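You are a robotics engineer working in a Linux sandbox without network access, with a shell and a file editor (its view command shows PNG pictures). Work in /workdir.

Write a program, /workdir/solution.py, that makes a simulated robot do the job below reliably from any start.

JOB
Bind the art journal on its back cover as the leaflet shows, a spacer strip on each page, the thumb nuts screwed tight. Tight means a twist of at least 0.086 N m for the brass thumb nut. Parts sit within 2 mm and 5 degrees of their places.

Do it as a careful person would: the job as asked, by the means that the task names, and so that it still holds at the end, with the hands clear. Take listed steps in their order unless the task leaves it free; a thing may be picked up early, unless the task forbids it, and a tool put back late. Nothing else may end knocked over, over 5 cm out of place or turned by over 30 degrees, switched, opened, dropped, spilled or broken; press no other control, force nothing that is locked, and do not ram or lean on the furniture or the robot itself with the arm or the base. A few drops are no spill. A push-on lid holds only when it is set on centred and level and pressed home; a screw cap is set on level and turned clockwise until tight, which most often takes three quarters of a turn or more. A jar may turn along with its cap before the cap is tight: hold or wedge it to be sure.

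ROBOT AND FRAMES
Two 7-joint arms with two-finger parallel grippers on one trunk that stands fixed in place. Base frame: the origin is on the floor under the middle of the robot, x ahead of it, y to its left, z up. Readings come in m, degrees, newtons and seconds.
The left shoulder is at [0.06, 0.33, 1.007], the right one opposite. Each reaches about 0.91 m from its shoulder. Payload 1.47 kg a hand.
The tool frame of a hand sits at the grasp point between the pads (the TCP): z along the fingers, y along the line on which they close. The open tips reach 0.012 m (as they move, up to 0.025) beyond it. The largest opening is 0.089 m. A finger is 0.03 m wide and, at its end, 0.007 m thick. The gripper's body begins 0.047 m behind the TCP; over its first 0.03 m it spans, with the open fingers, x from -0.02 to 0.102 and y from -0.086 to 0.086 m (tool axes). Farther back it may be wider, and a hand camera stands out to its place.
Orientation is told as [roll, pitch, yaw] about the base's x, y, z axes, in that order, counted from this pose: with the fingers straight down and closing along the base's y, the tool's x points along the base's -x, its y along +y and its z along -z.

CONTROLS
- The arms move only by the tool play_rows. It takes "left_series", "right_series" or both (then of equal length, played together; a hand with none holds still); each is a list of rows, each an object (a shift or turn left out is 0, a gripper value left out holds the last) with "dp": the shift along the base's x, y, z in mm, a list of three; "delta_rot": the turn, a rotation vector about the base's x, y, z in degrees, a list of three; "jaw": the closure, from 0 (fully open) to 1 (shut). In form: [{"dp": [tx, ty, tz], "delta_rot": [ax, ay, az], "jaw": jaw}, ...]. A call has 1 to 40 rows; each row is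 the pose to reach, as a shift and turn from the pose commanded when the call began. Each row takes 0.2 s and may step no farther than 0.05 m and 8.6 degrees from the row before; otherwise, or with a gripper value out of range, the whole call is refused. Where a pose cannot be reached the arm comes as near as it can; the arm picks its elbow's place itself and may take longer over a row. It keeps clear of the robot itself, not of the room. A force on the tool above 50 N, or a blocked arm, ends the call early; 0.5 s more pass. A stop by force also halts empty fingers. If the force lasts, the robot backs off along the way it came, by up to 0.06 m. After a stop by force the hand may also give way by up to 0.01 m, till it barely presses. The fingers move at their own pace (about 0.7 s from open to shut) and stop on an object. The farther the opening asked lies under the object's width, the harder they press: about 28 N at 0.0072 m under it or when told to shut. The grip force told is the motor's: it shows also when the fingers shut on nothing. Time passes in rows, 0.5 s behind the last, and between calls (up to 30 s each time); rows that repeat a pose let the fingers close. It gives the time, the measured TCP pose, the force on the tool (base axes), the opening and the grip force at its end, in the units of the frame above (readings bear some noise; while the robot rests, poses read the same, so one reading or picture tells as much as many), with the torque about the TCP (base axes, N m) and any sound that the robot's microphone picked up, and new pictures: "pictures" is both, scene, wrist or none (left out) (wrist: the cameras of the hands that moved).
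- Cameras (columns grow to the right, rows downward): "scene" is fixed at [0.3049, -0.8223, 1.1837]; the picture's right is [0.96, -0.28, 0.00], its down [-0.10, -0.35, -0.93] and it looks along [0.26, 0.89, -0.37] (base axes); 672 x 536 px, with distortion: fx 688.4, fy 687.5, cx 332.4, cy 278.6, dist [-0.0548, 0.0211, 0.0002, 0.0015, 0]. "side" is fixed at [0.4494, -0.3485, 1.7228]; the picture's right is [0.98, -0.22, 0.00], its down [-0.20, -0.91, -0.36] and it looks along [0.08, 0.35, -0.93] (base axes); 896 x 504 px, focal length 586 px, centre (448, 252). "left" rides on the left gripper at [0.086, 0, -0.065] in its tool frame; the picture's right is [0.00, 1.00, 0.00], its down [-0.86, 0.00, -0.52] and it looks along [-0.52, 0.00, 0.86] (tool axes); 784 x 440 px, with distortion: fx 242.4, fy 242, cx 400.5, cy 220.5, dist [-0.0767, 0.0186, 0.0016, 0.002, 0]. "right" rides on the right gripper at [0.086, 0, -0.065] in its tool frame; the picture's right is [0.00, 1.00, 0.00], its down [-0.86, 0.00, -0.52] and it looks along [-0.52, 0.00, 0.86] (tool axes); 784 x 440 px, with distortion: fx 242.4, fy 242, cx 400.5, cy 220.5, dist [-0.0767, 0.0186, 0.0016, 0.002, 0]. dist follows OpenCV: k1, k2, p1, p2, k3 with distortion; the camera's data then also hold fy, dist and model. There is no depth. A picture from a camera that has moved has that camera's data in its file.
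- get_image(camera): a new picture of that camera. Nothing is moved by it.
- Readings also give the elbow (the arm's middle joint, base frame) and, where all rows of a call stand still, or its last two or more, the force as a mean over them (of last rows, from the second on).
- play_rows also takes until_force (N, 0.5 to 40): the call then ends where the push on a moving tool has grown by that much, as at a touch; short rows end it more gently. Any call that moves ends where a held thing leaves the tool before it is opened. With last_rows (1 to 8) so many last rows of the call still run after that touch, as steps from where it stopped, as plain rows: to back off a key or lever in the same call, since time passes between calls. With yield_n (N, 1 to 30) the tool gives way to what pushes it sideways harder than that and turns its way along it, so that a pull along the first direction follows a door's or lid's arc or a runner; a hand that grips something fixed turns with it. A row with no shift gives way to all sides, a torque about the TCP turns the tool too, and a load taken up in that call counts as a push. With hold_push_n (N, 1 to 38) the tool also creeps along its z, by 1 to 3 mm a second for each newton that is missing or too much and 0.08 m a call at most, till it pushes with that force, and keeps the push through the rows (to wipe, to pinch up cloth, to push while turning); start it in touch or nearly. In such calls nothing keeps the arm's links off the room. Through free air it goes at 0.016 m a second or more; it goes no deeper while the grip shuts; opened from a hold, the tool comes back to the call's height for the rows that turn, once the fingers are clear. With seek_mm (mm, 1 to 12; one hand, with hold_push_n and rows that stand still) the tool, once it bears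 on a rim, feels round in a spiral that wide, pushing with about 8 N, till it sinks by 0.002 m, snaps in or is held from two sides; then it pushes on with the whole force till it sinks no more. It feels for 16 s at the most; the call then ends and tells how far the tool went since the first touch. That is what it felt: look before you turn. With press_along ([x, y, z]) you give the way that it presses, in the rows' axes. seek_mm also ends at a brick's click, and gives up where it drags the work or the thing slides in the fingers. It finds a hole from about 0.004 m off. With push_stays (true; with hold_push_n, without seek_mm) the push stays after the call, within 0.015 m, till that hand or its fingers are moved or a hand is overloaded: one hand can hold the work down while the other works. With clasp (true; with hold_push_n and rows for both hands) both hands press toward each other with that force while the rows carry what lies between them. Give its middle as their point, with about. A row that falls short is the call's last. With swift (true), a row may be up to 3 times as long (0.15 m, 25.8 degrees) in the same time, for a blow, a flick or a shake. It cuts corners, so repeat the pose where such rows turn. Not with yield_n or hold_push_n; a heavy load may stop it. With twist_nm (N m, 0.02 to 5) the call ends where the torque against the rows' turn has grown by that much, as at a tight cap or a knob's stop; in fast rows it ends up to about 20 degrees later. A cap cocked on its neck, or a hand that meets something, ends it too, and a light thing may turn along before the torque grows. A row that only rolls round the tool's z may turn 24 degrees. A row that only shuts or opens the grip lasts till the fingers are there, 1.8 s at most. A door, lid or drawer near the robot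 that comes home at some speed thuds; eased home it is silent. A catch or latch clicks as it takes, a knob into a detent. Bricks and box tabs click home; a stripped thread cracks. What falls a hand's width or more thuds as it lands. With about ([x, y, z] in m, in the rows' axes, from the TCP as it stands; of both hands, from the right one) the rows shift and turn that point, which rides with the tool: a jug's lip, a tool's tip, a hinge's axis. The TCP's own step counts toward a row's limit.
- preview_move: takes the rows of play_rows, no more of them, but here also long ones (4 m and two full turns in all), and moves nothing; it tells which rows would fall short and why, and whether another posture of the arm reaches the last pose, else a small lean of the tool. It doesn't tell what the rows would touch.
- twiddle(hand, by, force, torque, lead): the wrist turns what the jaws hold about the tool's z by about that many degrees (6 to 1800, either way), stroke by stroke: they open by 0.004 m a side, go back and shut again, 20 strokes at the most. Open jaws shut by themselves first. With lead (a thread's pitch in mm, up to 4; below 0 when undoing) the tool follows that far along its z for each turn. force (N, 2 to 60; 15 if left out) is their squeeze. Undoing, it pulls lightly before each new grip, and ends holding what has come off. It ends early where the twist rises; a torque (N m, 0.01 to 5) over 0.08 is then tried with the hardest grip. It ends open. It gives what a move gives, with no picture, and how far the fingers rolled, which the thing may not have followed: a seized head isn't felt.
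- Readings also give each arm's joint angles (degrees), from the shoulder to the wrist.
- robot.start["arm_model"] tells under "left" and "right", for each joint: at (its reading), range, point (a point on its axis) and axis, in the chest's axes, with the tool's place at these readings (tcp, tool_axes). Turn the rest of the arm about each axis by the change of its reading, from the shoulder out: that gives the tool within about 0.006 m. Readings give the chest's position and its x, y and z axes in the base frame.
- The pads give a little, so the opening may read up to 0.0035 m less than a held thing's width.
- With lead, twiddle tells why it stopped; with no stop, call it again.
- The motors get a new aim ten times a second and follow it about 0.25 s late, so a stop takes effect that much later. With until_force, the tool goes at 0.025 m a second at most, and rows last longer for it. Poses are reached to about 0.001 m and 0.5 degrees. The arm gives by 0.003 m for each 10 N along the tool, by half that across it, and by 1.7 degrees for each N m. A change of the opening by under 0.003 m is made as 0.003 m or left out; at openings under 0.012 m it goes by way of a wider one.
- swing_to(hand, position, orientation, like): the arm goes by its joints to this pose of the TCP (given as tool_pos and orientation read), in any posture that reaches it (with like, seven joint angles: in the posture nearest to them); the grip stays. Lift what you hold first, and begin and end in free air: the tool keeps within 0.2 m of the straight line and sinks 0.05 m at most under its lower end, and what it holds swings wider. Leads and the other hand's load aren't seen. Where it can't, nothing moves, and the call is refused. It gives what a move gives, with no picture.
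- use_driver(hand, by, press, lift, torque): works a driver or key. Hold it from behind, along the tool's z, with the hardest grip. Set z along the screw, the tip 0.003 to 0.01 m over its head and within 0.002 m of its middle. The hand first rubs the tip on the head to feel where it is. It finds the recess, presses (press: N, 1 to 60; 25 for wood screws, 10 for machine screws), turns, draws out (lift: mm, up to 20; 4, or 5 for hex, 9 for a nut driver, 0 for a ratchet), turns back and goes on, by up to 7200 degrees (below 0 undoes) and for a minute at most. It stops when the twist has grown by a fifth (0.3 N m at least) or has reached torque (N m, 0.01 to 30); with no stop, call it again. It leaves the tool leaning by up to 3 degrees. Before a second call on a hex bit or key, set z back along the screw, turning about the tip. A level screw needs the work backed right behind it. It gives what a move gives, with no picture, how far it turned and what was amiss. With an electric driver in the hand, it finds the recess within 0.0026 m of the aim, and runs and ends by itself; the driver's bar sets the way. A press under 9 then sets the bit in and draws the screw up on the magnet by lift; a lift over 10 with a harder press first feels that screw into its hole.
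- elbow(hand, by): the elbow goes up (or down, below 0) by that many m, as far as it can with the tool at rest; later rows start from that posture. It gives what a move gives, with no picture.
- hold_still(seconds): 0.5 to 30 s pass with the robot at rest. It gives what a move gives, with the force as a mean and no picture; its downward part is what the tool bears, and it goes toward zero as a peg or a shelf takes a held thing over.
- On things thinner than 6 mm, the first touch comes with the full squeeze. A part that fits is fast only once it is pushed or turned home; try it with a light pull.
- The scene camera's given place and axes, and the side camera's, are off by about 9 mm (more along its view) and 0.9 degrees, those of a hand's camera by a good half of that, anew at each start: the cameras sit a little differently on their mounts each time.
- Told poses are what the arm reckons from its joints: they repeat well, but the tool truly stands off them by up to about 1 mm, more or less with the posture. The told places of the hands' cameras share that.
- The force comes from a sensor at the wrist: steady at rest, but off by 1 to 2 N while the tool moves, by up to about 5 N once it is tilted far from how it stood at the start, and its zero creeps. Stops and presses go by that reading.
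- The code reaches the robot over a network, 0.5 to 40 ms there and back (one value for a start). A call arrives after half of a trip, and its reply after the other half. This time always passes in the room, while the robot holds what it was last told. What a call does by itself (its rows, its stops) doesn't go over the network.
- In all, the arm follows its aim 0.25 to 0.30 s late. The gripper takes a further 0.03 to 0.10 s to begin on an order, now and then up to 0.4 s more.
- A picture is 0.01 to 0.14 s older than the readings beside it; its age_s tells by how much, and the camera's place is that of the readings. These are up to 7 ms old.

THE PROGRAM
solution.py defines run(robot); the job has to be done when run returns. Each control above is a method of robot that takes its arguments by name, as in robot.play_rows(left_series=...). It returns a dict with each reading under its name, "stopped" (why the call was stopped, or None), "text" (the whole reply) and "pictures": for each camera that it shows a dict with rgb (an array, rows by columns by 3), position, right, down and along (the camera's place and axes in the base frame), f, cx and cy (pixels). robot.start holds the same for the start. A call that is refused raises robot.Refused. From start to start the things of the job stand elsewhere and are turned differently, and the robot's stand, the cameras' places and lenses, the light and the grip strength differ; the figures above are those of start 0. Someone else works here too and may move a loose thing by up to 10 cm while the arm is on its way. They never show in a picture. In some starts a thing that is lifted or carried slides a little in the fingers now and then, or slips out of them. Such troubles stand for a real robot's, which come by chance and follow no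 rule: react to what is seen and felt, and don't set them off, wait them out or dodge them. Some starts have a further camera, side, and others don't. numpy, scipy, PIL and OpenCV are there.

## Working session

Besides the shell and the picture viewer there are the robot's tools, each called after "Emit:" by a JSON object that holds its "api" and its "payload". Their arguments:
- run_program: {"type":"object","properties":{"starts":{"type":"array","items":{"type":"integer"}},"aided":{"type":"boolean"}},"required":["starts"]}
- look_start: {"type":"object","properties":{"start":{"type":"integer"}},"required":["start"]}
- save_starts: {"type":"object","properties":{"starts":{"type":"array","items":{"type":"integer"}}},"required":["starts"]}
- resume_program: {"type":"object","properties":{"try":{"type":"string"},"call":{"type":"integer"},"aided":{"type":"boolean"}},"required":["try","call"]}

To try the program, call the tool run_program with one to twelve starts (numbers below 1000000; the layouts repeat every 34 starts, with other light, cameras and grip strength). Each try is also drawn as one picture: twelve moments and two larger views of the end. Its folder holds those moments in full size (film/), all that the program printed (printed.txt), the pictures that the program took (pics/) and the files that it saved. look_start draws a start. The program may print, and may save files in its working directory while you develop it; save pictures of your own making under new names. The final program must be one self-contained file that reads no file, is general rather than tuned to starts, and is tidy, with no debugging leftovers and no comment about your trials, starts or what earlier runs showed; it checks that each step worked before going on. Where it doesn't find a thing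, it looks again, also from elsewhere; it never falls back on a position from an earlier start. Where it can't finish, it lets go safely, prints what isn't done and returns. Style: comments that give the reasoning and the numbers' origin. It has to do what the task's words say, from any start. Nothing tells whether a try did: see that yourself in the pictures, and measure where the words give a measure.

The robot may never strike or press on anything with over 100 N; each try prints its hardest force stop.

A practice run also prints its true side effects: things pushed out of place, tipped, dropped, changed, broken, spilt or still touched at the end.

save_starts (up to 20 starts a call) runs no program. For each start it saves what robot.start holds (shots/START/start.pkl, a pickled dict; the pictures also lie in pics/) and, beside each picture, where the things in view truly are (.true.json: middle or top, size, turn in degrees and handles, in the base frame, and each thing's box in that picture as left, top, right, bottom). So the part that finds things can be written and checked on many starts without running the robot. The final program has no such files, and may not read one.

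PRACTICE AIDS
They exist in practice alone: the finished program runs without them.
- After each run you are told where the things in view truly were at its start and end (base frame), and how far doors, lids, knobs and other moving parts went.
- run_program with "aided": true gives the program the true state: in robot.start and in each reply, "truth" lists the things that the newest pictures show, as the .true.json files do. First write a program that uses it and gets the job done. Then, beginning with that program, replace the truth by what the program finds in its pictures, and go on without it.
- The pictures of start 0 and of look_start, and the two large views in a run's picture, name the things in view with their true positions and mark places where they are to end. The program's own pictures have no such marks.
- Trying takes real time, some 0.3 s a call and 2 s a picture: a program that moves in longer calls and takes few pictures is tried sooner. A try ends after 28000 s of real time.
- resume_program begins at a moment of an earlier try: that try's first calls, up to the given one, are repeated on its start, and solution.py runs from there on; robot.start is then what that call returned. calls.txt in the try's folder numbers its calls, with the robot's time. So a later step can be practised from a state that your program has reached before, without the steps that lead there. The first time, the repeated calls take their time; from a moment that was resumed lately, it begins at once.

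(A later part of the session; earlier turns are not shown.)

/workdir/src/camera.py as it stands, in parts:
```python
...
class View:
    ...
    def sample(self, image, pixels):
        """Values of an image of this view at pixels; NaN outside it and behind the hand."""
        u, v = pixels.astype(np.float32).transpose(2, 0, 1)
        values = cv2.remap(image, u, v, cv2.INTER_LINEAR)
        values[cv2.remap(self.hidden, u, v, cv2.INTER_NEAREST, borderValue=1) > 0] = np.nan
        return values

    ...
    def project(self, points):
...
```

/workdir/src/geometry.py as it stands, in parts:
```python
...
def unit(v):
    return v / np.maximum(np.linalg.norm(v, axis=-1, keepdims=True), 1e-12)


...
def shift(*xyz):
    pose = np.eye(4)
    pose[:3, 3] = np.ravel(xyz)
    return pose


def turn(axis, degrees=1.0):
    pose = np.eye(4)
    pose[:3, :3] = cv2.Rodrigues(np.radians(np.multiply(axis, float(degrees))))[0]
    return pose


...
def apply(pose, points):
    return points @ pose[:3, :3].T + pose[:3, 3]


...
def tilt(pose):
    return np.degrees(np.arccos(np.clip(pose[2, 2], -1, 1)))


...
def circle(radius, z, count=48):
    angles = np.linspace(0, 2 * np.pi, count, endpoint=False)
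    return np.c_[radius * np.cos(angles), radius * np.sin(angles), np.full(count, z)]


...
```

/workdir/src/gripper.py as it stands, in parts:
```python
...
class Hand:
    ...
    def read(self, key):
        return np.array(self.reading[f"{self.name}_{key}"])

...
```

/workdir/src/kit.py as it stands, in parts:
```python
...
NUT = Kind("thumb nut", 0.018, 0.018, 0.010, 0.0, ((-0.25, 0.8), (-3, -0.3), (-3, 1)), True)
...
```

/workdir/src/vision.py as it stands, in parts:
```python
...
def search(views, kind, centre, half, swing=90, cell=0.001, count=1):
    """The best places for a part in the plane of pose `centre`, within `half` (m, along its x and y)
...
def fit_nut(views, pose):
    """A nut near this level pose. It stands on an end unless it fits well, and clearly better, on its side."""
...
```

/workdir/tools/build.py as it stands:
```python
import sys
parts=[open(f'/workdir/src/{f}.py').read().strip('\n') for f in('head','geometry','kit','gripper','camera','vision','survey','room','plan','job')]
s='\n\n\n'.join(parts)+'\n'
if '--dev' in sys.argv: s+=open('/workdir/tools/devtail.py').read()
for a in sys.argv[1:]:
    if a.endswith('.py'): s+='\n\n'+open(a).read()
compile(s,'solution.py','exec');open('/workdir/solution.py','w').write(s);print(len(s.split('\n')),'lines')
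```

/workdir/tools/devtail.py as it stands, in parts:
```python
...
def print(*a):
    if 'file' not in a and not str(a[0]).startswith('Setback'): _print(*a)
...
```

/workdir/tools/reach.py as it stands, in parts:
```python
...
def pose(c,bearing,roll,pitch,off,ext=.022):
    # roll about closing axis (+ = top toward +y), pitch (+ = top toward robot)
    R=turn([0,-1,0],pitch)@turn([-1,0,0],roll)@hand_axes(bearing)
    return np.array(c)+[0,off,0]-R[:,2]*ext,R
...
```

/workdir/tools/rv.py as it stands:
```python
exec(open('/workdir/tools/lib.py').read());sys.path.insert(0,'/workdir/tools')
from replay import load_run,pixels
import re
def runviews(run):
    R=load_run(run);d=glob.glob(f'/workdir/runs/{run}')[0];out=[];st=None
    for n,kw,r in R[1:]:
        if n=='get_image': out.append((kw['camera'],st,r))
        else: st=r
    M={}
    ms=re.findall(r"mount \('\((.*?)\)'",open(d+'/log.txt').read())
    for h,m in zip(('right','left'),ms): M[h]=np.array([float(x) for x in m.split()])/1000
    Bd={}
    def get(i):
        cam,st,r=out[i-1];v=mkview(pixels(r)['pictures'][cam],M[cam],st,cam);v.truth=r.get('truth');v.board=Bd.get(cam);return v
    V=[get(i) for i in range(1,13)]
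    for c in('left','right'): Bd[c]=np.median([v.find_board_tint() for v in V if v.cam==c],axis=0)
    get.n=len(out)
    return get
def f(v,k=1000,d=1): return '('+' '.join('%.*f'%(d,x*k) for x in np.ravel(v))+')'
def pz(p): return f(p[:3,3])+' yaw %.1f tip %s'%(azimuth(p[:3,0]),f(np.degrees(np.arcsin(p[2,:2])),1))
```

```bash
cd /workdir; grep -n '' runs/021_start29/log.txt | sed -n '/mount/,$p' | grep -v 'fit ' | sed -n 1,75p | cut -c1-190 | tail -48; grep -n -B4 -m2 'not where' runs/021_start29/log.txt | cut -c1-200
```

```text
61:  #52 t90 r n11  (716.3 -56.6 847.7) F(-0.1 0.2 0.6) Tz0.01 w88.9  
62:  #54 pic 15 right
63:  #55 t94 r n12  (716.6 -56.7 847.5) F(-0.4 -0.1 -0.3) Tz0.01 w88.9  
64:  #57 pic 16 right
65:  #58 t99 r n12  (716.3 -56.2 848.2) F(-0.2 0.1 0.3) Tz0.01 w88.9  
66:  #60 pic 17 right
77:    ASTRAY thumb nut (774.8 -107.1 751.5) yaw -0.0 tip (0.0 -0.0) TRUE (775 -108) z (749 761) yaw -23.0 tilt 0
78:== thumb nut (774.8 -107.1 751.5) yaw -0.0 tip (0.0 -0.0) right roll 32 pitch 0 off 0 c81 facing 0 cpu 16 wall 109
79:  #61 t108 r n27  (716.8 12.5 832.8) F(-0.1 0.3 0.4) Tz0.00 w88.9  
80:  #63 pic 18 right
81:  #64 t113 r n16  (696.8 -23.7 828.4) F(-0.5 0.1 0.3) Tz0.02 w88.9  
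82:  #66 pic 19 right
84:    book True (698.1 -24.8 759.8) yaw -89.7 tip (0.0 0.0)  TRUE (698 -25) z (757 795) yaw -90.0 tilt 0
85:  #67 t116 r n1  (697.3 -23.8 837.8) F(-0.1 0.3 0.0) Tz0.01 w88.9  
86:  #68 t117 r n5  (770.1 -107.1 843.4) F(-0.1 0.2 0.3) Tz-0.01 w24.6  
87:  #70 pic 20 right
90:!! SETBACK the thumb nut is not where it was
91:  #71 t122 r n16  (740.8 -118.7 848.2) F(0.1 0.0 0.5) Tz0.01 w88.5  
92:  #73 pic 21 right
93:  #74 t127 r n15  (733.5 -120.1 848.6) F(-0.4 0.0 0.3) Tz0.02 w88.9  
94:  #76 pic 22 right
95:  #77 t132 r n15  (739.9 -118.6 847.9) F(0.0 0.3 -0.3) Tz0.00 w88.5  
96:  #79 pic 23 right
107:    ASTRAY thumb nut (775.0 -107.7 751.2) yaw 0.0 tip (0.0 0.0) TRUE (775 -108) z (749 761) yaw -23.0 tilt 0
108:== thumb nut (775.0 -107.7 751.2) yaw 0.0 tip (0.0 0.0) right roll 32 pitch 0 off 0 c84 facing 0 cpu 18 wall 143
109:  #80 t139 r n16  (769.9 -107.9 841.9) F(-0.3 0.1 0.5) Tz0.02 w25.4  
110:  #82 pic 24 right
113:!! SETBACK the thumb nut is not where it was
114:  #83 t144 r n16  (740.9 -119.1 847.8) F(-0.1 0.3 0.3) Tz0.01 w88.9  
115:  #85 pic 25 right
116:  #86 t149 r n15  (733.5 -120.3 849.2) F(0.0 0.6 1.0) Tz0.03 w88.9  
117:  #88 pic 26 right
118:  #89 t153 r n15  (741.0 -118.7 848.9) F(-0.3 0.4 1.1) Tz0.01 w88.9  
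119:  #91 pic 27 right
130:    ASTRAY thumb nut (774.6 -107.5 751.3) yaw 0.0 tip (-0.0 0.0) TRUE (775 -108) z (749 761) yaw -23.0 tilt 0
131:== thumb nut (774.6 -107.5 751.3) yaw 0.0 tip (-0.0 0.0) right roll 32 pitch 0 off 0 c82 facing 0 cpu 20 wall 164
132:  #92 t161 r n16  (769.0 -107.8 843.0) F(0.0 0.1 0.7) Tz0.01 w25.0  
133:  #94 pic 28 right
136:!! SETBACK the thumb nut is not where it was
137:  #95 t166 r n16  (740.3 -118.7 848.9) F(0.1 0.3 0.4) Tz0.01 w88.9  
138:  #97 pic 29 right
139:  #98 t171 r n15  (740.8 -119.2 848.7) F(-0.1 0.3 0.2) Tz0.02 w88.9  
140:  #100 pic 30 right
141:  #101 t176 r n15  (740.0 -118.9 848.4) F(-0.1 0.1 0.1) Tz0.02 w88.9  
142:  #103 pic 31 right
153:    ASTRAY thumb nut (774.7 -107.5 751.4) yaw 0.0 tip (0.0 0.0) TRUE (775 -108) z (749 761) yaw -23.0 tilt 0
154:== thumb nut (774.7 -107.5 751.4) yaw 0.0 tip (0.0 0.0) right roll 32 pitch 0 off 0 c81 facing 0 cpu 22 wall 186
155:  #104 t183 r n16  (769.9 -106.5 844.3) F(0.3 0.2 1.0) Tz0.00 w25.4  
86-  #68 t117 r n5  (770.1 -107.1 843.4) F(-0.1 0.2 0.3) Tz-0.01 w24.6  
87-  #70 pic 20 right
88-    fit thumb nut 1 (774.3 -107.6 751.3) yaw -0.0 tip (-0.0 -0.0) sup (0.17 0.88 0.58 0.16) b-0.02  TRUE (775 -108) z (749 761) yaw -23.0 tilt 0
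89-    fit thumb nut 1 (774.2 -107.6 751.2) yaw -0.1 tip (-0.0 -0.0) sup (0.00 0.91 0.58 0.16) b-0.02  TRUE (775 -108) z (749 761) yaw -23.0 tilt 0
90:!! SETBACK the thumb nut is not where it was
--
109-  #80 t139 r n16  (769.9 -107.9 841.9) F(-0.3 0.1 0.5) Tz0.02 w25.4  
110-  #82 pic 24 right
111-    fit thumb nut 1 (774.9 -107.9 751.0) yaw -0.0 tip (-0.0 -0.0) sup (0.00 0.83 0.83 0.11) b-0.02  TRUE (775 -108) z (749 761) yaw -23.0 tilt 0
112-    fit thumb nut 1 (774.9 -108.0 750.9) yaw -0.0 tip (-0.0 -0.0) sup (0.00 0.87 0.83 0.11) b-0.02  TRUE (775 -108) z (749 761) yaw -23.0 tilt 0
113:!! SETBACK the thumb nut is not where it was
```

```bash
cd /workdir; grep -n -B14 'not gripped' runs/021_start5/log.txt | cut -c1-200;  grep -n -B12 'not gripped' runs/021_start0/log.txt | cut -c1-200
```

```text
126-    book True (697.9 -125.2 757.8) yaw -90.1 tip (0.0 0.0)  TRUE (698 -125) z (757 795) yaw -90.0 tilt 0
127-  #92 t164 r n1  (697.7 -126.2 838.0) F(0.1 0.1 -0.2) Tz0.00 w88.7  
128-  #93 t167 r n12  (677.9 -241.3 838.2) F(0.0 0.2 -0.2) Tz-0.01 w24.9  
129-  #95 pic 25 right
130-    fit thumb nut 1 (678.4 -241.9 749.9) yaw -0.0 tip (-0.0 -0.0) sup (0.74 1.00 1.00 1.00) b-0.02  TRUE (678 -242) z (749 761) yaw -112.0 tilt 0
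131-    fit thumb nut 1 (678.4 -241.9 749.9) yaw -0.0 tip (-0.0 -0.0) sup (0.74 1.00 1.00 1.00) b-0.02  TRUE (678 -242) z (749 761) yaw -112.0 tilt 0
132-  #96 t169 r n2  (678.1 -242.7 806.0) F(0.2 -0.2 0.0) Tz0.00 w24.9  
133-  #98 pic 26 right
134-    fit thumb nut 2 (678.4 -242.0 749.8) yaw -0.1 tip (-0.0 -0.0) sup (0.37 0.50 0.53 0.50) b-0.01  TRUE (763 -227) z (749 761) yaw -112.0 tilt 0
135-    fit thumb nut 2 (678.4 -242.1 749.6) yaw -0.1 tip (-0.0 -0.0) sup (0.37 0.50 0.53 0.50) b-0.01  TRUE (763 -227) z (749 761) yaw -112.0 tilt 0
136-  #99 t174 r n20 until=3 (678.6 -242.2 777.3) F(0.2 0.1 0.0) Tz0.00 w24.9  
137-    left 0.1
138-  #100 t176 r n2  (678.6 -242.2 777.3) F(0.1 0.2 0.0) Tz0.00 w0.0  
139-  #101 t177 r n2  (678.6 -242.2 777.3) F(0.2 0.0 0.0) Tz0.00 w24.9  
140:!! SETBACK the thumb nut was not gripped
--
184-  #130 t226 r n13  (510.7 -489.6 1007.3) F(0.2 0.2 -0.1) Tz-0.02 w88.4  
185-  #131 t227 r n1  (509.9 -490.3 1007.2) F(0.3 0.3 -0.3) Tz-0.02 w88.4  
186-  #132 t231 l n17  (541.5 -158.0 842.3) F(0.5 -0.1 0.6) Tz0.02 w24.9  
187-  #134 pic 32 left
188-    fit thumb nut 1 (546.8 -155.0 740.5) yaw -89.9 tip (-0.0 0.0) sup (0.83 0.56 0.84 1.00) b-0.00  TRUE (547 -154) z (740 752) yaw -91.0 tilt 0
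189-    fit thumb nut 1 (547.5 -154.7 739.7) yaw -89.9 tip (-0.0 0.0) sup (0.83 0.55 0.79 1.00) b0.01  TRUE (547 -154) z (740 752) yaw -91.0 tilt 0
190-  #135 t233 l n2  (541.4 -158.7 808.5) F(0.4 -0.4 0.7) Tz0.03 w24.9  
191-  #137 pic 33 left
192-    fit thumb nut 2 (546.7 -155.2 740.7) yaw -89.8 tip (-0.1 0.1) sup (0.73 0.59 0.78 0.96) b0.03  TRUE (547 -154) z (740 752) yaw -91.0 tilt 0
193-    fit thumb nut 2 (547.6 -154.7 739.7) yaw -89.8 tip (-0.1 0.1) sup (0.80 0.44 0.78 1.00) b0.04  TRUE (547 -154) z (740 752) yaw -91.0 tilt 0
194-  #138 t240 l n26 until=3 (541.0 -158.5 775.1) F(0.4 0.3 0.4) Tz0.01 w24.9 STOP the force on the tool ch 
195-    left 5.0
196-  #139 t241 l n2  (540.9 -159.7 777.6) F(0.1 -0.1 3.8) Tz0.00 w0.0  
197-  #140 t242 l n2  (540.2 -159.3 775.4) F(0.4 0.0 0.6) Tz0.01 w24.9  
198:!! SETBACK the thumb nut was not gripped
47-  #42 t74 r n14  (711.3 -7.2 844.0) F(0.0 -0.4 -0.2) Tz0.01 w25.0  
48-  #44 pic 13 right
49-    fit thumb nut 1 (716.6 -11.7 750.8) yaw -90.0 tip (0.0 0.0) sup (1.00 1.00 0.84 1.00) b0.02  TRUE (717 -12) z (749 761) yaw -136.0 tilt 0
50-    fit thumb nut 1 (717.0 -11.9 750.3) yaw -90.0 tip (0.0 0.0) sup (1.00 1.00 0.84 1.00) b0.03  TRUE (717 -12) z (749 761) yaw -136.0 tilt 0
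51-  #45 t77 r n2  (711.3 -8.3 810.0) F(0.0 -0.1 0.1) Tz0.00 w25.0  
52-  #47 pic 14 right
53-    fit thumb nut 2 (716.5 -11.6 750.9) yaw -90.0 tip (0.0 0.1) sup (0.48 0.50 0.40 0.67) b0.01  TRUE (701 -81) z (749 761) yaw -131.0 tilt 0
54-    fit thumb nut 2 (715.9 -11.3 751.7) yaw -90.0 tip (0.0 0.0) sup (0.48 0.50 0.37 0.71) b-0.01  TRUE (701 -81) z (749 761) yaw -131.0 tilt 0
55-  #48 t83 r n20 until=3 (710.5 -8.1 780.9) F(0.0 0.1 -0.1) Tz0.00 w25.0  
56-    left 0.1
57-  #49 t84 r n2  (710.5 -8.0 780.9) F(0.0 0.0 0.0) Tz0.00 w0.0  
58-  #50 t85 r n2  (710.5 -8.1 780.9) F(-0.3 -0.3 -0.1) Tz0.03 w25.0  
59:!! SETBACK the thumb nut was not gripped
```

```bash
cd /workdir; python3 tools/pics.py 021s29:20,24,21,22 -s 1 -k 2; cat tools/replay.py; cat src/camera.py | sed -n 1,95p
```

```text
"""usage: replay.py RUNDIR [own]  : run src (or the run's own solution) against the recorded replies"""
import pickle,glob,sys,os,cv2
def load_run(d):
    d=d if os.path.exists(d) else sorted(glob.glob(f'/workdir/runs/{d}*'))[0]
    R=pickle.load(open(d+'/rec.pkl','rb'));files=sorted(glob.glob(d+'/pics/*.png'),key=lambda f:int(os.path.basename(f).split('_')[0]));later=[f for f in files if not os.path.basename(f).startswith('000_')]
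    for i,(n,kw,r) in enumerate(R):
        for cam,p in r['pictures'].items(): p['file']=f'{d}/pics/000_{cam}.png' if i==0 else later.pop(0)
    return R
def pixels(r):
    for p in r['pictures'].values(): p['rgb']=cv2.imread(p['file'])[:,:,::-1].copy()
    return r
class Done(BaseException): pass
class Fake:
    class Refused(Exception): pass
    def __init__(s,R): s.R=R;s.i=0;s.start=pixels(R[0][2])
    def __getattr__(s,name):
        def call(**kw):
            s.i+=1
            if s.i>=len(s.R) or s.R[s.i][0]!=name: raise Done(f'diverged at {s.i}: {name}')
            return pixels(s.R[s.i][2])
        return call
if __name__=='__main__':
    R=load_run(sys.argv[1]);_REPLAY=True
    exec(open('/workdir/tools/lib.py').read());exec(open('/workdir/tools/devtail.py').read())
    try: run(Fake(R))
    except Done as e: print(e)
BOARD_TINT = (0.23, -0.46, 5.0)   # the board's own tint, before a camera's cast and exposure


def mean_seen(values):
    values = np.ravel(values)
    return np.nanmean(values) if np.isfinite(values).any() else np.nan


class View:
    """One picture, the place of the camera that took it, and the convex bodies of the hand that hide part of it."""

    def __init__(self, picture, bodies=(), mount=np.zeros(6), board=None):
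        self.rgb = picture["rgb"]
        self.focal = np.array([picture["f"], picture.get("fy") or picture["f"]])
        self.centre = np.array([picture["cx"], picture["cy"]])
        self.dist = np.array(picture.get("dist") if picture.get("dist") is not None else np.zeros(5), float)
        self.origin = np.array(picture["position"], float)
        self.axes = Rot.from_matrix(np.transpose([picture[k] for k in ("right", "down", "along")])).as_matrix()
        self.bodies, self.board, self.alike = bodies, board, {}
        self.remount(mount)

    def remount(self, mount):
        """Correct the camera's pose by a shift and a rotation vector in its own axes."""
        self.origin = self.origin + self.axes @ mount[:3]
        self.axes = self.axes @ Rot.from_rotvec(mount[3:]).as_matrix()
        self.hide([])

    def hide(self, bodies):
        """Take no notice of what shows where these convex bodies are."""
        self.bodies = [*self.bodies, *bodies]
        hidden = np.zeros(self.rgb.shape[:2], np.uint8)
        for corners in self.bodies:
            cv2.fillConvexPoly(hidden, cv2.convexHull(self.project(corners).round().astype(np.int32)), 1)
        self.hidden = cv2.dilate(hidden, np.ones((3, 3), np.uint8))

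    def sample(self, image, pixels):
        """Values of an image of this view at pixels; NaN outside it and behind the hand."""
        u, v = pixels.astype(np.float32).transpose(2, 0, 1)
        values = cv2.remap(image, u, v, cv2.INTER_LINEAR)
        values[cv2.remap(self.hidden, u, v, cv2.INTER_NEAREST, borderValue=1) > 0] = np.nan
        return values

    @cached_property
    def colour(self):
        return cv2.GaussianBlur(self.rgb.astype(np.float32), (0, 0), 0.6)

    def raw_tint(self):
        red, green, blue = np.log(self.colour + 4).transpose(2, 0, 1)
        return np.dstack([red - green, blue - green, green])

    def find_board_tint(self):
        """How the lit board shows in this picture: the commonest tint near the board's own."""
        some, board = self.raw_tint()[::3, ::3].reshape(-1, 3), np.array(BOARD_TINT)
        for spread in (0.13, 0.08, 0.06):
            alike = some[np.hypot(some[:, 0] - board[0], (some[:, 1] - board[1]) / 1.5) < spread]
            if len(alike) > 50:
                board = np.median(alike[alike[:, 2] >= np.percentile(alike[:, 2], 70)], axis=0)
        return board

    @cached_property
    def tint(self):
        """The tint against the board's. Shade is lit by the warm room, so it is redder and less blue; that is taken out."""
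        tint = self.raw_tint() - (self.find_board_tint() if self.board is None else self.board)
        return (tint + tint[..., 2:].clip(-1.5, 0) * (0.07, -0.1, 0)).astype(np.float32)

    def likeness(self, bounds):
        """0 to 1 for each pixel: does its tint lie within these (softened) bounds?"""
        if bounds not in self.alike:
            alike = np.ones(self.hidden.shape, np.float32)
            for channel, (low, high) in zip(self.tint.transpose(2, 0, 1), bounds):
                for bound, inward in ((low, 1), (high, -1)):
                    soft = inward * (0.025 + 0.12 * abs(bound))
                    alike *= ramp(channel, bound - soft, bound + soft)
            if bounds in (NUT.tint, GOLD):   # the highlight on brass has the colour of the lamp
                alike[binary_fill_holes(alike > 0.5) & (self.tint[..., 2] > 0)] = 1.0
            self.alike[bounds] = (255 * alike).astype(np.uint8)   # a dozen views keep a dozen of these each
        return self.alike[bounds] / np.float32(255)

    def share(self, bounds, points):
        """How much of what shows at these points has this tint; NaN if none of them shows."""
        return mean_seen(self.sample(self.likeness(bounds), self.project(points)[None]))

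    def project(self, points):
        local = (points - self.origin) @ self.axes
        xy = np.clip(local[..., :2] / np.maximum(local[..., 2:], 1e-4), -4.0, 4.0)
        x, y = xy[..., 0], xy[..., 1]
        k1, k2, p1, p2, k3 = self.dist
        r2 = x * x + y * y
        gain = 1 + r2 * (k1 + r2 * (k2 + r2 * k3))
        return np.stack([x * gain + 2 * p1 * x * y + p2 * (r2 + 2 * x * x),
                         y * gain + 2 * p2 * x * y + p1 * (r2 + 2 * y * y)], -1) * self.focal + self.centre

    def rays(self, pixels):
        """Unit rays through pixels, in the camera's own axes."""
        flat = cv2.undistortPointsIter(((pixels - self.centre) / self.focal)[:, None], np.eye(3), self.dist,
```

View /workdir/view/m.png

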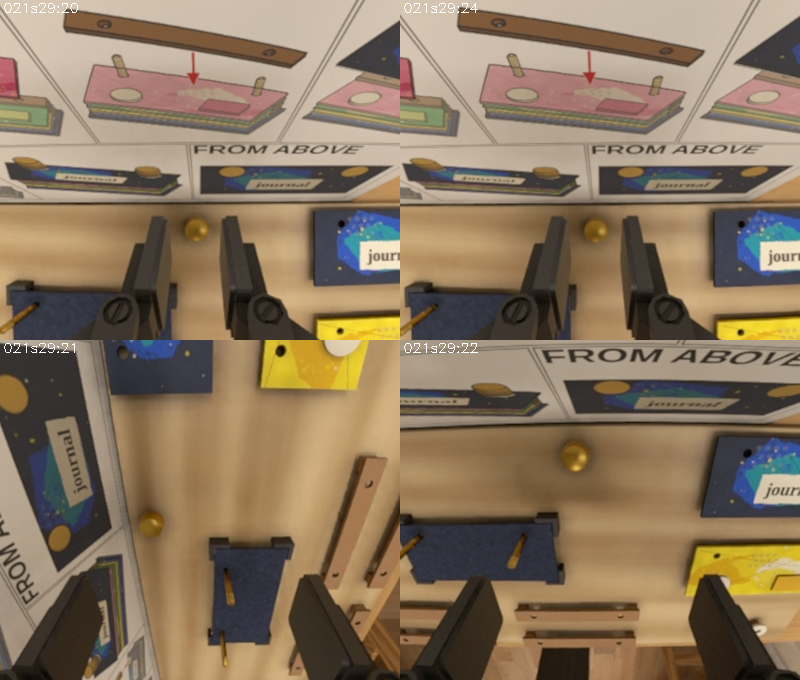

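```bash
cd /workdir; ls runs/021_start29 runs/020_start111; cat tools/nuttest.py; grep -n -B9 -m2 'met something' runs/021_start11/log.txt | cut -c1-200; grep -n -B12  'fell short' runs/021_start23/log.txt | cut -c1-200
```

```text
runs/020_start111:
calls.txt
film
film.png
log.txt
pics
printed.txt
rec.pkl
solution.py

runs/021_start29:
calls.txt
film
film.png
log.txt
pics
printed.txt
rec.pkl
solution.py
exec(open('/workdir/tools/rv.py').read())
_du=dome_up;EV=[]
def dome_up(views,pose):
    for p in (pose,pose@shift(0,0,NUT.thick)@turn(X,180)):
        rings=[apply(p,circle(r,0,16)) for r in (.0015,.005)]
        EV.append([round(float(1-np.divide(*(mean_seen(v.sample(v.colour,v.project(r)[None])) for r in rings))),2) for v in views if unit(p[:3,3]-v.origin)@p[:3,2]>.3])
    return _du(views,pose)
_fo=fit_outline;FI=[]
def fit_outline(*a): r=_fo(*a);FI.append(mean_seen(r.support));return r
_is=is_sure;SU=[]
def is_sure(fit): SU.append(fit.support.round(2));return _is(fit)
for run in sys.argv[1:]:
    L=open(f'/workdir/runs/{run}/log.txt').read().split('\n');g=runviews(run);pics=[];n=0
    for l in L:
        m=re.search(r'pic (\d+)',l)
        if m: pics.append(int(m.group(1)))
        if 'ASTRAY thumb' in l and n<7:
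            n+=1;V=[g(i) for i in pics[-3:]];EV.clear();SU.clear();t0=time.time()
            [v.hide([apply(shift(.690,.098,.749),body_of(NUT))]) for v in V if '112' in run];FI.clear();p=see_astray(V,NUT,shift(*V[1].tool[:2,3],.757))
            print(run[:3],run[9:],pics[-3:],'None' if p is None else f(apply(p,Z*.006),d=0)+' tilt %.0f az %.0f'%(tilt(p),azimuth(p[:3,2])),['%.2f/%.2f'%(FI[i],max(FI[i+1:i+10])) for i in range(0,len(FI),10)],EV[-2:],'|',re.sub(r'yaw.*?\)','',l[21:])[:75],'%.1fs'%(time.time()-t0),flush=True)
119-  #91 pic 25 left
120-    fit thumb nut 1 (743.4 121.8 760.6) yaw 0.1 tip (0.0 -0.0) sup (0.84 0.83 0.68 1.00) b-0.03  TRUE (744 120) z (749 761) yaw 44.0 tilt 180
121-    fit thumb nut 1 (743.8 122.5 759.9) yaw 0.0 tip (0.0 -0.0) sup (0.84 0.92 0.84 1.00) b-0.01  TRUE (744 120) z (749 761) yaw 44.0 tilt 180
122-  #92 t151 l n6  (741.2 116.8 830.0) F(0.4 0.9 0.2) Tz-0.01 w24.6  
123-  #94 pic 26 left
124-    fit thumb nut 2 (743.3 121.9 760.4) yaw 0.1 tip (-0.0 -0.1) sup (0.89 0.96 0.82 1.00) b-0.00  TRUE (744 120) z (749 761) yaw 44.0 tilt 180
125-    fit thumb nut 2 (743.5 122.4 760.0) yaw 0.1 tip (-0.0 -0.1) sup (0.95 0.96 0.76 1.00) b0.01  TRUE (744 120) z (749 761) yaw 44.0 tilt 180
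126-  #95 t153 l n37 until=3 (738.3 117.2 827.2) F(0.2 0.9 -0.1) Tz-0.01 w24.6  
127-    left 51.3
128:!! SETBACK the fingers met something beside the thumb nut
--
365-  #244 pic 57 right
366-    fit thumb nut 1 (727.3 -100.7 760.3) yaw -0.0 tip (0.0 -0.0) sup (0.79 1.00 1.00 0.42) b-0.03  TRUE (728 -102) z (749 761) yaw 3.0 tilt 180
367-    fit thumb nut 1 (727.4 -101.0 760.1) yaw -0.0 tip (0.0 -0.0) sup (0.84 1.00 1.00 0.58) b-0.03  TRUE (728 -102) z (749 761) yaw 3.0 tilt 180
368-  #245 t456 r n12  (724.9 -93.3 833.5) F(-0.5 -0.3 0.3) Tz0.04 w24.6  
369-  #247 pic 58 right
370-    fit thumb nut 2 (727.5 -101.3 759.7) yaw -0.0 tip (0.0 -0.0) sup (0.82 1.00 0.97 0.75) b-0.02  TRUE (728 -102) z (749 761) yaw 3.0 tilt 180
371-    fit thumb nut 2 (727.6 -101.5 759.6) yaw -0.0 tip (0.0 -0.0) sup (0.82 1.00 0.97 0.71) b-0.02  TRUE (728 -102) z (749 761) yaw 3.0 tilt 180
372-  #248 t458 r n40 until=3 (722.9 -94.8 831.0) F(-0.6 -0.7 0.3) Tz0.05 w24.6  
373-    left 56.4
374:!! SETBACK the fingers met something beside the thumb nut
315-  #202 t431 r n27  (727.8 -230.1 841.8) F(0.1 -0.4 -1.2) Tz0.00 w24.6  
316-  #204 pic 47 right
317-    fit thumb nut 1 (728.9 -238.4 762.5) yaw 0.0 tip (0.0 0.0) sup (0.74 1.00 0.79 1.00) b0.02  TRUE (728 -239) z (749 761) yaw 76.0 tilt 180
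318-    fit thumb nut 1 (729.0 -239.8 761.5) yaw 0.0 tip (0.0 0.0) sup (0.89 1.00 0.84 0.42) b0.03  TRUE (728 -239) z (749 761) yaw 76.0 tilt 180
319-  #205 t439 r n32  (725.7 -247.2 808.9) F(0.2 -0.6 -0.4) Tz0.02 w24.6  
320-  #207 pic 48 right
321-    fit thumb nut 2 (728.8 -238.8 762.1) yaw 0.0 tip (0.0 0.0) sup (0.79 0.62 0.66 1.00) b0.04  TRUE (728 -239) z (749 761) yaw 76.0 tilt 180
322-    fit thumb nut 2 (728.8 -238.9 762.1) yaw 0.0 tip (0.0 -0.0) sup (0.84 0.71 0.71 0.96) b0.05  TRUE (728 -239) z (749 761) yaw 76.0 tilt 180
323-  #208 t444 r n25 until=3 (732.2 -238.8 788.2) F(0.3 -0.4 -0.4) Tz0.00 w24.6  
324-    left 11.4
325-!! SETBACK the fingers met something beside the thumb nut
326-  #209 t446 r n4  (730.6 -239.7 814.7) F(0.0 -0.3 -0.8) Tz-0.01 w24.6  
327:!! SETBACK the right arm was stopped: it fell short
```

```bash
cd /workdir; grep -E '^(==|!!|FLIP|DONE|GAVE|NO FLIP|TIME|END|    ASTRAY|    RIGHT|    LAID|    SLIDE|Trace)' runs/021_start8/log.txt | cut -c1-170 | head -20; grep -n -B14 -m2 'held thing left' runs/021_start11/log.txt | cut -c1-200 | head -60
```

```text
FLIPPED (543.7 -91.3 740.8) yaw 17.2 tip (0.0 0.0)
    ASTRAY thumb nut None
    ASTRAY thumb nut None
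    ASTRAY thumb nut None
    ASTRAY thumb nut None
!! SETBACK the thumb nut cannot be found
    ASTRAY thumb nut None
    ASTRAY thumb nut None
    ASTRAY thumb nut None
    ASTRAY thumb nut None
!! SETBACK the thumb nut cannot be found
    ASTRAY thumb nut None
    ASTRAY thumb nut None
    ASTRAY thumb nut None
!! SETBACK the thumb nut cannot be found
    ASTRAY thumb nut None
    ASTRAY thumb nut None
    ASTRAY thumb nut None
    ASTRAY thumb nut None
!! SETBACK the thumb nut cannot be found
42-    fit washer 4 (641.8 -238.1 757.0) yaw -90.0 tip (-0.0 0.0) sup (1.00 0.88 0.92 0.96) b-0.12  TRUE (642 -240) z (757 760) yaw -90.0 tilt 0
43-    fit thumb nut 4 (627.1 -145.5 749.1) yaw -90.1 tip (-0.0 -0.0) sup (0.96 0.93 1.00 1.00) b-0.10  TRUE (627 -147) z (749 761) yaw -18.0 tilt 0
44-    fit thumb nut 4 (703.2 147.5 747.9) yaw -90.1 tip (-0.0 0.0) sup (1.00 0.94 0.87 0.94) b-0.09  TRUE (704 146) z (749 761) yaw -48.0 tilt 0
45-  #40 t73 l n34  (697.9 145.4 840.8) F(1.0 2.0 0.3) Tz-0.07 w25.0  
46-  #42 pic 13 left
47-    fit thumb nut 1 (703.8 147.8 748.3) yaw -90.1 tip (-0.0 0.0) sup (0.84 1.00 0.95 1.00) b0.00  TRUE (704 146) z (749 761) yaw -48.0 tilt 0
48-    fit thumb nut 1 (704.3 148.0 747.8) yaw -90.1 tip (-0.0 0.0) sup (0.84 1.00 1.00 1.00) b0.02  TRUE (704 146) z (749 761) yaw -48.0 tilt 0
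49-  #43 t75 l n2  (698.8 144.8 808.7) F(0.9 1.9 0.4) Tz-0.07 w25.0  
50-  #45 pic 14 left
51-    fit thumb nut 2 (703.9 147.9 748.2) yaw -90.0 tip (-0.1 0.2) sup (0.79 0.99 0.84 1.00) b0.03  TRUE (704 146) z (749 761) yaw -48.0 tilt 0
52-    fit thumb nut 2 (704.5 148.2 747.7) yaw -90.0 tip (-0.1 0.2) sup (0.82 0.95 0.87 1.00) b0.06  TRUE (704 146) z (749 761) yaw -48.0 tilt 0
53-  #46 t81 l n21 until=3 (698.8 145.1 777.7) F(1.4 2.3 1.3) Tz-0.08 w25.0  
54-    left 0.6
55-  #47 t83 l n2  (698.9 145.2 777.7) F(0.6 2.7 2.8) Tz-0.08 w17.5  
56:  #48 t84 l n3  (698.7 145.2 811.4) F(0.9 2.1 0.2) Tz-0.07 w0.0 STOP the held thing left the  
57:!! SETBACK the left arm was stopped: stopped in row 3 (left hand): the held thing left the tool; the commanded pose is now the measured one
```

```bash
cd /workdir; python3 tools/build.py; sed -i 's/n<7/n<12/' tools/nuttest.py; timeout 550 python3 tools/nuttest.py 021_start23 021_start11 021_start17 021_start5 021_start0 2>&1 | grep -v 'tilt 0 az' | cut -c1-260; cat tools/rv.py
```

```text
1722 lines
021 23 [20, 21, 22] (729 -280 756) tilt 180 az 102 ['0.84/0.64'] [[], [0.89, 0.81, 0.65]] | (729.4 -279.7 762.0)  TRUE (729 -280) z (749 761) yaw -135.0 tilt 180 0.5s
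021 23 [25, 26, 27] (729 -280 756) tilt 180 az 96 ['0.86/0.67'] [[], [0.88, 0.8, 0.69]] | (729.4 -279.7 762.0)  TRUE (729 -280) z (749 761) yaw -135.0 tilt 180 0.6s
021 23 [44, 45, 46] (729 -239 756) tilt 180 az 120 ['0.87/0.61'] [[], [0.88, 0.86, 0.61]] | (728.9 -238.8 762.2)  TRUE (728 -239) z (749 761) yaw 76.0 tilt 180 0.6s
021 11 [22, 23, 24] (743 121 755) tilt 180 az 134 ['0.77/0.64'] [[], [0.87, 0.61, 0.7]] | (743.5 121.4 761.0)  TRUE (744 120) z (749 761) yaw 44.0 tilt 180 0.5s
021 11 [27, 28, 29] (743 122 755) tilt 180 az 91 ['0.78/0.62'] [[], [0.65, 0.65, 0.86]] | (743.4 121.8 760.6)  TRUE (744 120) z (749 761) yaw 44.0 tilt 180 0.5s
021 11 [30, 31, 32] (752 122 754) tilt 180 az 73 ['0.84/0.60'] [[], [0.6, 0.63, 0.88]] | (751.8 121.6 760.4)  TRUE (752 120) z (749 761) yaw 45.0 tilt 180 0.5s
021 11 [35, 36, 37] (728 -90 758) tilt 89 az -88 ['0.59/0.85'] [[0.0], [0.64]] | (727.4 -84.3 757.3)  TRUE (728 -91) z (747 769) yaw -1.0 tilt 90 0.5s
021 11 [49, 50, 51] (625 -137 758) tilt 88 az -48 ['0.49/0.87'] [[0.17, 0.08], []] | (621.3 -132.7 757.6)  TRUE (624 -137) z (749 767) yaw -136.0 tilt 90 0.5s
021 11 [54, 55, 56] (727 -100 755) tilt 180 az 84 ['0.81/0.62'] [[], [0.86, 0.65, 0.51]] | (727.3 -100.4 760.8)  TRUE (728 -102) z (749 761) yaw 3.0 tilt 180 0.5s
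021 11 [59, 60, 61] (727 -100 755) tilt 180 az 69 ['0.80/0.68'] [[], [0.85, 0.67, 0.75]] | (727.3 -100.4 760.8)  TRUE (728 -102) z (749 761) yaw 3.0 tilt 180 0.5s
021 11 [64, 65, 66] (727 -101 755) tilt 180 az 62 ['0.78/0.63'] [[], [0.87, 0.64, 0.66]] | (727.4 -100.5 760.7)  TRUE (728 -102) z (749 761) yaw 3.0 tilt 180 0.5s
021 11 [67, 68, 69] (731 -105 755) tilt 180 az 90 ['0.77/0.59'] [[], [0.86, 0.58, 0.66]] | (731.2 -105.1 760.9)  TRUE (732 -107) z (749 761) yaw 0.0 tilt 180 0.4s
021 11 [72, 73, 74] (731 -105 754) tilt 180 az 90 ['0.80/0.56'] [[], [0.87, 0.68, 0.72]] | (731.2 -105.2 760.2)  TRUE (732 -107) z (749 761) yaw 0.0 tilt 180 0.5s
021 17 [15, 16, 17] (667 -216 758) tilt 98 az 166 ['0.42/0.78'] [[], [0.63]] | (672.7 -218.3 758.5)  TRUE (668 -217) z (745 771) yaw 74.0 tilt 90 0.5s
021 17 [20, 21, 22] (667 -166 756) tilt 180 az 67 ['0.85/0.61'] [[], [0.91, 0.81, 0.6]] | (666.8 -166.2 762.0)  TRUE (668 -167) z (749 761) yaw 79.0 tilt 180 0.4s
021 17 [25, 26, 27] (677 -197 759) tilt 92 az 96 ['0.57/0.85'] [[0.62], [-0.02]] | (678.0 -203.2 758.9)  TRUE (678 -198) z (745 771) yaw 4.0 tilt 90 0.4s
021 5 [15, 16, 17] (671 -273 759) tilt 93 az -152 ['0.40/0.84'] [[], [0.42, 0.57]] | (676.2 -270.1 759.0)  TRUE (671 -273) z (746 770) yaw 116.0 tilt 90 0.5s
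021 0 [24, 25, 26] (620 -166 760) tilt 93 az 157 ['0.46/0.81'] [[0.57], []] | (625.1 -168.6 760.6)  TRUE (620 -167) z (745 771) yaw 67.0 tilt 90 0.5s
021 0 [29, 30, 31] (565 -325 757) tilt 180 az -166 ['0.84/0.67'] [[], [0.76, 0.84, 0.82]] | (565.2 -324.6 763.4)  TRUE (565 -325) z (749 761) yaw 127.0 tilt 180 0.5s
021 0 [60, 61, 62] None ['0.45/0.65', '0.37/0.55', '0.42/0.61', '0.29/0.41', '0.29/0.49'] [[], [-0.15, -0.02, -0.03]] | None 1.8s
021 0 [75, 76, 77] (624 91 759) tilt 91 az 94 ['0.60/0.84'] [[0.4], [0.02]] | (624.6 85.2 758.6)  TRUE (624 91) z (745 771) yaw -178.0 tilt 90 0.4s
021 0 [90, 91, 92] (632 -159 760) tilt 89 az -41 ['0.38/0.77'] [[], [0.54]] | (625.7 -140.5 750.7)  TRUE (626 -141) z (749 761) yaw 125.0 tilt 0 0.4s
exec(open('/workdir/tools/lib.py').read());sys.path.insert(0,'/workdir/tools')
from replay import load_run,pixels
import re
def runviews(run):
    R=load_run(run);d=glob.glob(f'/workdir/runs/{run}')[0];out=[];st=None
    for n,kw,r in R[1:]:
        if n=='get_image': out.append((kw['camera'],st,r))
        else: st=r
    M={}
    ms=re.findall(r"mount \('\((.*?)\)'",open(d+'/log.txt').read())
    for h,m in zip(('right','left'),ms): M[h]=np.array([float(x) for x in m.split()])/1000
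    Bd={}
    def get(i):
        cam,st,r=out[i-1];v=mkview(pixels(r)['pictures'][cam],M[cam],st,cam);v.truth=r.get('truth');v.board=Bd.get(cam);return v
    V=[get(i) for i in range(1,13)]
    for c in('left','right'): Bd[c]=np.median([v.find_board_tint() for v in V if v.cam==c],axis=0)
    get.n=len(out)
    return get
def f(v,k=1000,d=1): return '('+' '.join('%.*f'%(d,x*k) for x in np.ravel(v))+')'
def pz(p): return f(p[:3,3])+' yaw %.1f tip %s'%(azimuth(p[:3,0]),f(np.degrees(np.arcsin(p[2,:2])),1))
```

```bash
cd /workdir; cat > tools/nutcrop.py <<'EOF'
exec(open('/workdir/tools/rv.py').read())
rows=[]
for run in sys.argv[1:]:
    L=open(f'/workdir/runs/{run}/log.txt').read().split('\n');g=runviews(run);pics=[]
    for l in L:
        m=re.search(r'pic (\d+)',l)
        if m: pics.append(int(m.group(1)))
        m=re.search(r'ASTRAY thumb.*TRUE \((\S+) (\S+)\) z \((\S+) (\S+)\) yaw (\S+) tilt 90',l)
        if m:
            x,y,a,b,yaw=map(float,m.groups());c=np.array([x,y,(a+b)/2])/1000;row=[]
            for i in pics[-3:]:
                v=g(i);u,w=v.project(c).round().astype(int);im=cv2.copyMakeBorder(v.rgb,40,40,40,40,0)[w+10:w+70,u+10:u+70]
                im=cv2.resize(im,(150,150),interpolation=cv2.INTER_CUBIC);cv2.putText(im,f'{run[9:]}:{i}',(2,12),0,.45,(255,255,255),1);row.append(im)
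            rows.append(np.hstack(row))
while len(rows)%2: rows.append(rows[0]*0)
cv2.imwrite('/workdir/view/m.png',np.vstack([np.hstack(rows[i:i+2]) for i in range(0,len(rows),2)])[:,:,::-1])
EOF
python3 tools/nutcrop.py 021_start23 021_start11 021_start17 021_start5 021_start0
```

```text
(no output)
```

View /workdir/view/m.png

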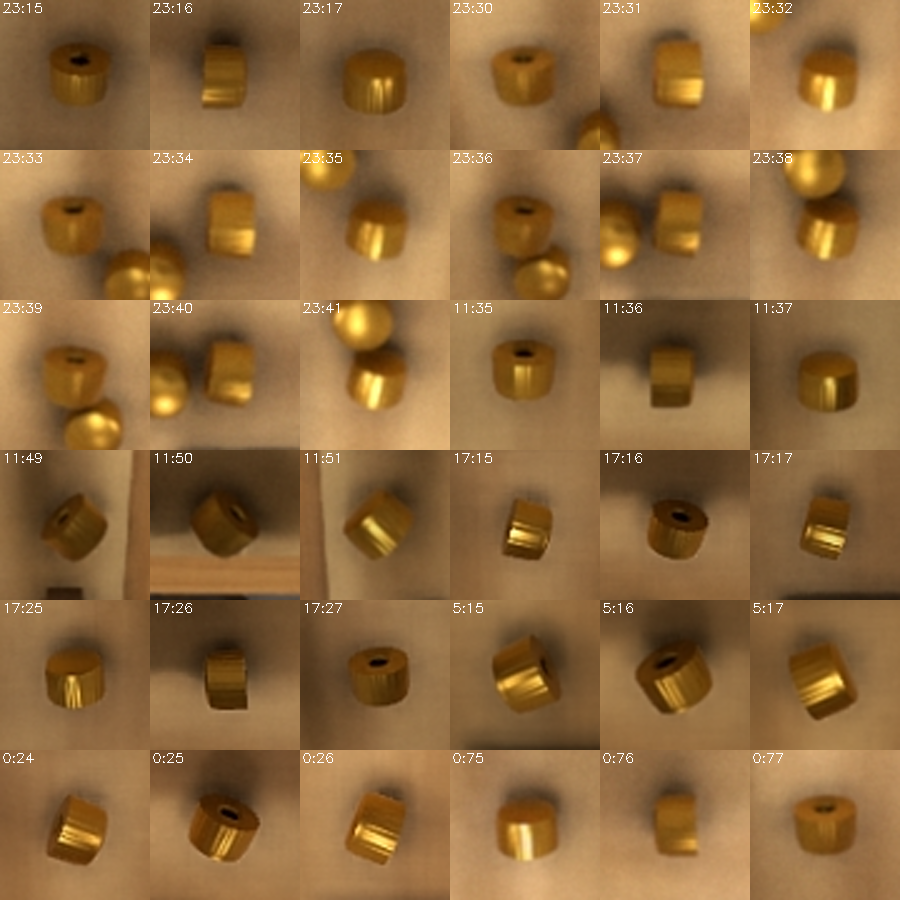

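```bash
cd /workdir; cat > tools/domet.py <<'EOF'
exec(open('/workdir/tools/rv.py').read())
def ev(views,pose):
    disc=apply(pose,np.vstack([circle(r,0,16) for r in (0.0005,0.0015,0.0025,0.0035)]))
    out=[]
    for v in views:
        if unit(pose[:3,3]-v.origin)@pose[:3,2]>.3:
            b=v.sample(v.colour,v.project(disc)[None])[0].mean(axis=1);ring=v.sample(v.colour,v.project(apply(pose,circle(.0055,0,16)))[None])[0].mean(axis=1)
            out.append(round(float(1-np.nanmin(b)/np.nanmedian(ring)),2))
    return out
for run in sys.argv[1:]:
    L=open(f'/workdir/runs/{run}/log.txt').read().split('\n');g=runviews(run);pics=[];last=None
    for l in L:
        m=re.search(r'pic (\d+)',l)
        if m: pics.append(int(m.group(1)))
        m=re.search(r'ASTRAY thumb nut \((\S+) (\S+) (\S+)\).*TRUE \((\S+) (\S+)\) z \((\S+) (\S+)\) yaw (\S+) tilt (\S+)',l)
        if m:
            _,_,_,x,y,a,b,yaw,t=map(float,m.groups())
            if last==(x,y) or t not in (0,90,180): continue
            last=(x,y);V=[g(i) for i in pics[-3:]];z=a if t!=90 else 753
            p=fit_nut(V,shift(x/1000+.001,y/1000,z/1000)).pose;q=p@shift(0,0,NUT.thick)@turn(X,180)
            print(run[9:],pics[-1],'true',t,'got tilt %.0f'%tilt(p),'bore end',ev(V,p),'dome end',ev(V,q),flush=True)
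EOF
timeout 550 python3 tools/domet.py 021_start23 021_start11 021_start17 021_start5 021_start0 021_start29 2>&1 | cut -c1-200
```

```text
23 17 true 90.0 got tilt 0 bore end [] dome end [0.2, 0.1, -0.02]
23 22 true 180.0 got tilt 180 bore end [0.93, 0.85, 0.7] dome end []
23 32 true 90.0 got tilt 89 bore end [0.53] dome end [0.08]
23 35 true 90.0 got tilt 87 bore end [0.59] dome end [0.13]
23 38 true 90.0 got tilt 88 bore end [0.59] dome end [0.37]
23 46 true 180.0 got tilt 180 bore end [0.93, 0.89, 0.72] dome end []
11 17 true 0.0 got tilt 0 bore end [] dome end [0.14, 0.16, -0.18]
11 24 true 180.0 got tilt 180 bore end [0.9, 0.83, 0.79] dome end []
11 32 true 180.0 got tilt 180 bore end [0.72, 0.75, 0.9] dome end []
11 37 true 90.0 got tilt 89 bore end [0.81] dome end [0.12]
11 42 true 0.0 got tilt 0 bore end [] dome end [-0.03, 0.21, 0.19]
11 51 true 90.0 got tilt 88 bore end [] dome end [0.37, 0.38]
11 56 true 180.0 got tilt 180 bore end [0.88, 0.71, 0.59] dome end []
11 69 true 180.0 got tilt 180 bore end [0.88, 0.65, 0.75] dome end []
11 77 true 180.0 got tilt 180 bore end [0.88, 0.56, 0.83] dome end []
17 17 true 90.0 got tilt 88 bore end [0.84] dome end []
17 22 true 180.0 got tilt 180 bore end [0.93, 0.9, 0.67] dome end []
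17 27 true 90.0 got tilt 92 bore end [0.8] dome end [0.05]
17 32 true 0.0 got tilt 0 bore end [] dome end [-0.09, 0.26, 0.2]
5 17 true 90.0 got tilt 92 bore end [0.76] dome end []
5 22 true 0.0 got tilt 0 bore end [] dome end [0.15, 0.03, 0.18]
5 29 true 0.0 got tilt 0 bore end [] dome end [0.15, 0.09, 0.07]
5 36 true 0.0 got tilt 0 bore end [] dome end [0.33, 0.1, -0.08]
0 17 true 0.0 got tilt 0 bore end [] dome end [0.02, 0.09, 0.15]
0 26 true 90.0 got tilt 92 bore end [0.8] dome end []
0 31 true 180.0 got tilt 180 bore end [0.81, 0.87, 0.83] dome end []
0 36 true 0.0 got tilt 0 bore end [] dome end [0.1, 0.11, 0.08]
0 77 true 90.0 got tilt 91 bore end [0.51] dome end [0.09]
0 82 true 0.0 got tilt 0 bore end [] dome end [0.1, 0.21, 0.0]
0 92 true 0.0 got tilt 0 bore end [] dome end [0.05, 0.28, 0.22]
0 102 true 0.0 got tilt 0 bore end [] dome end [0.0, 0.24, 0.2]
29 17 true 0.0 got tilt 0 bore end [] dome end [0.07, -0.18, 0.1]
```

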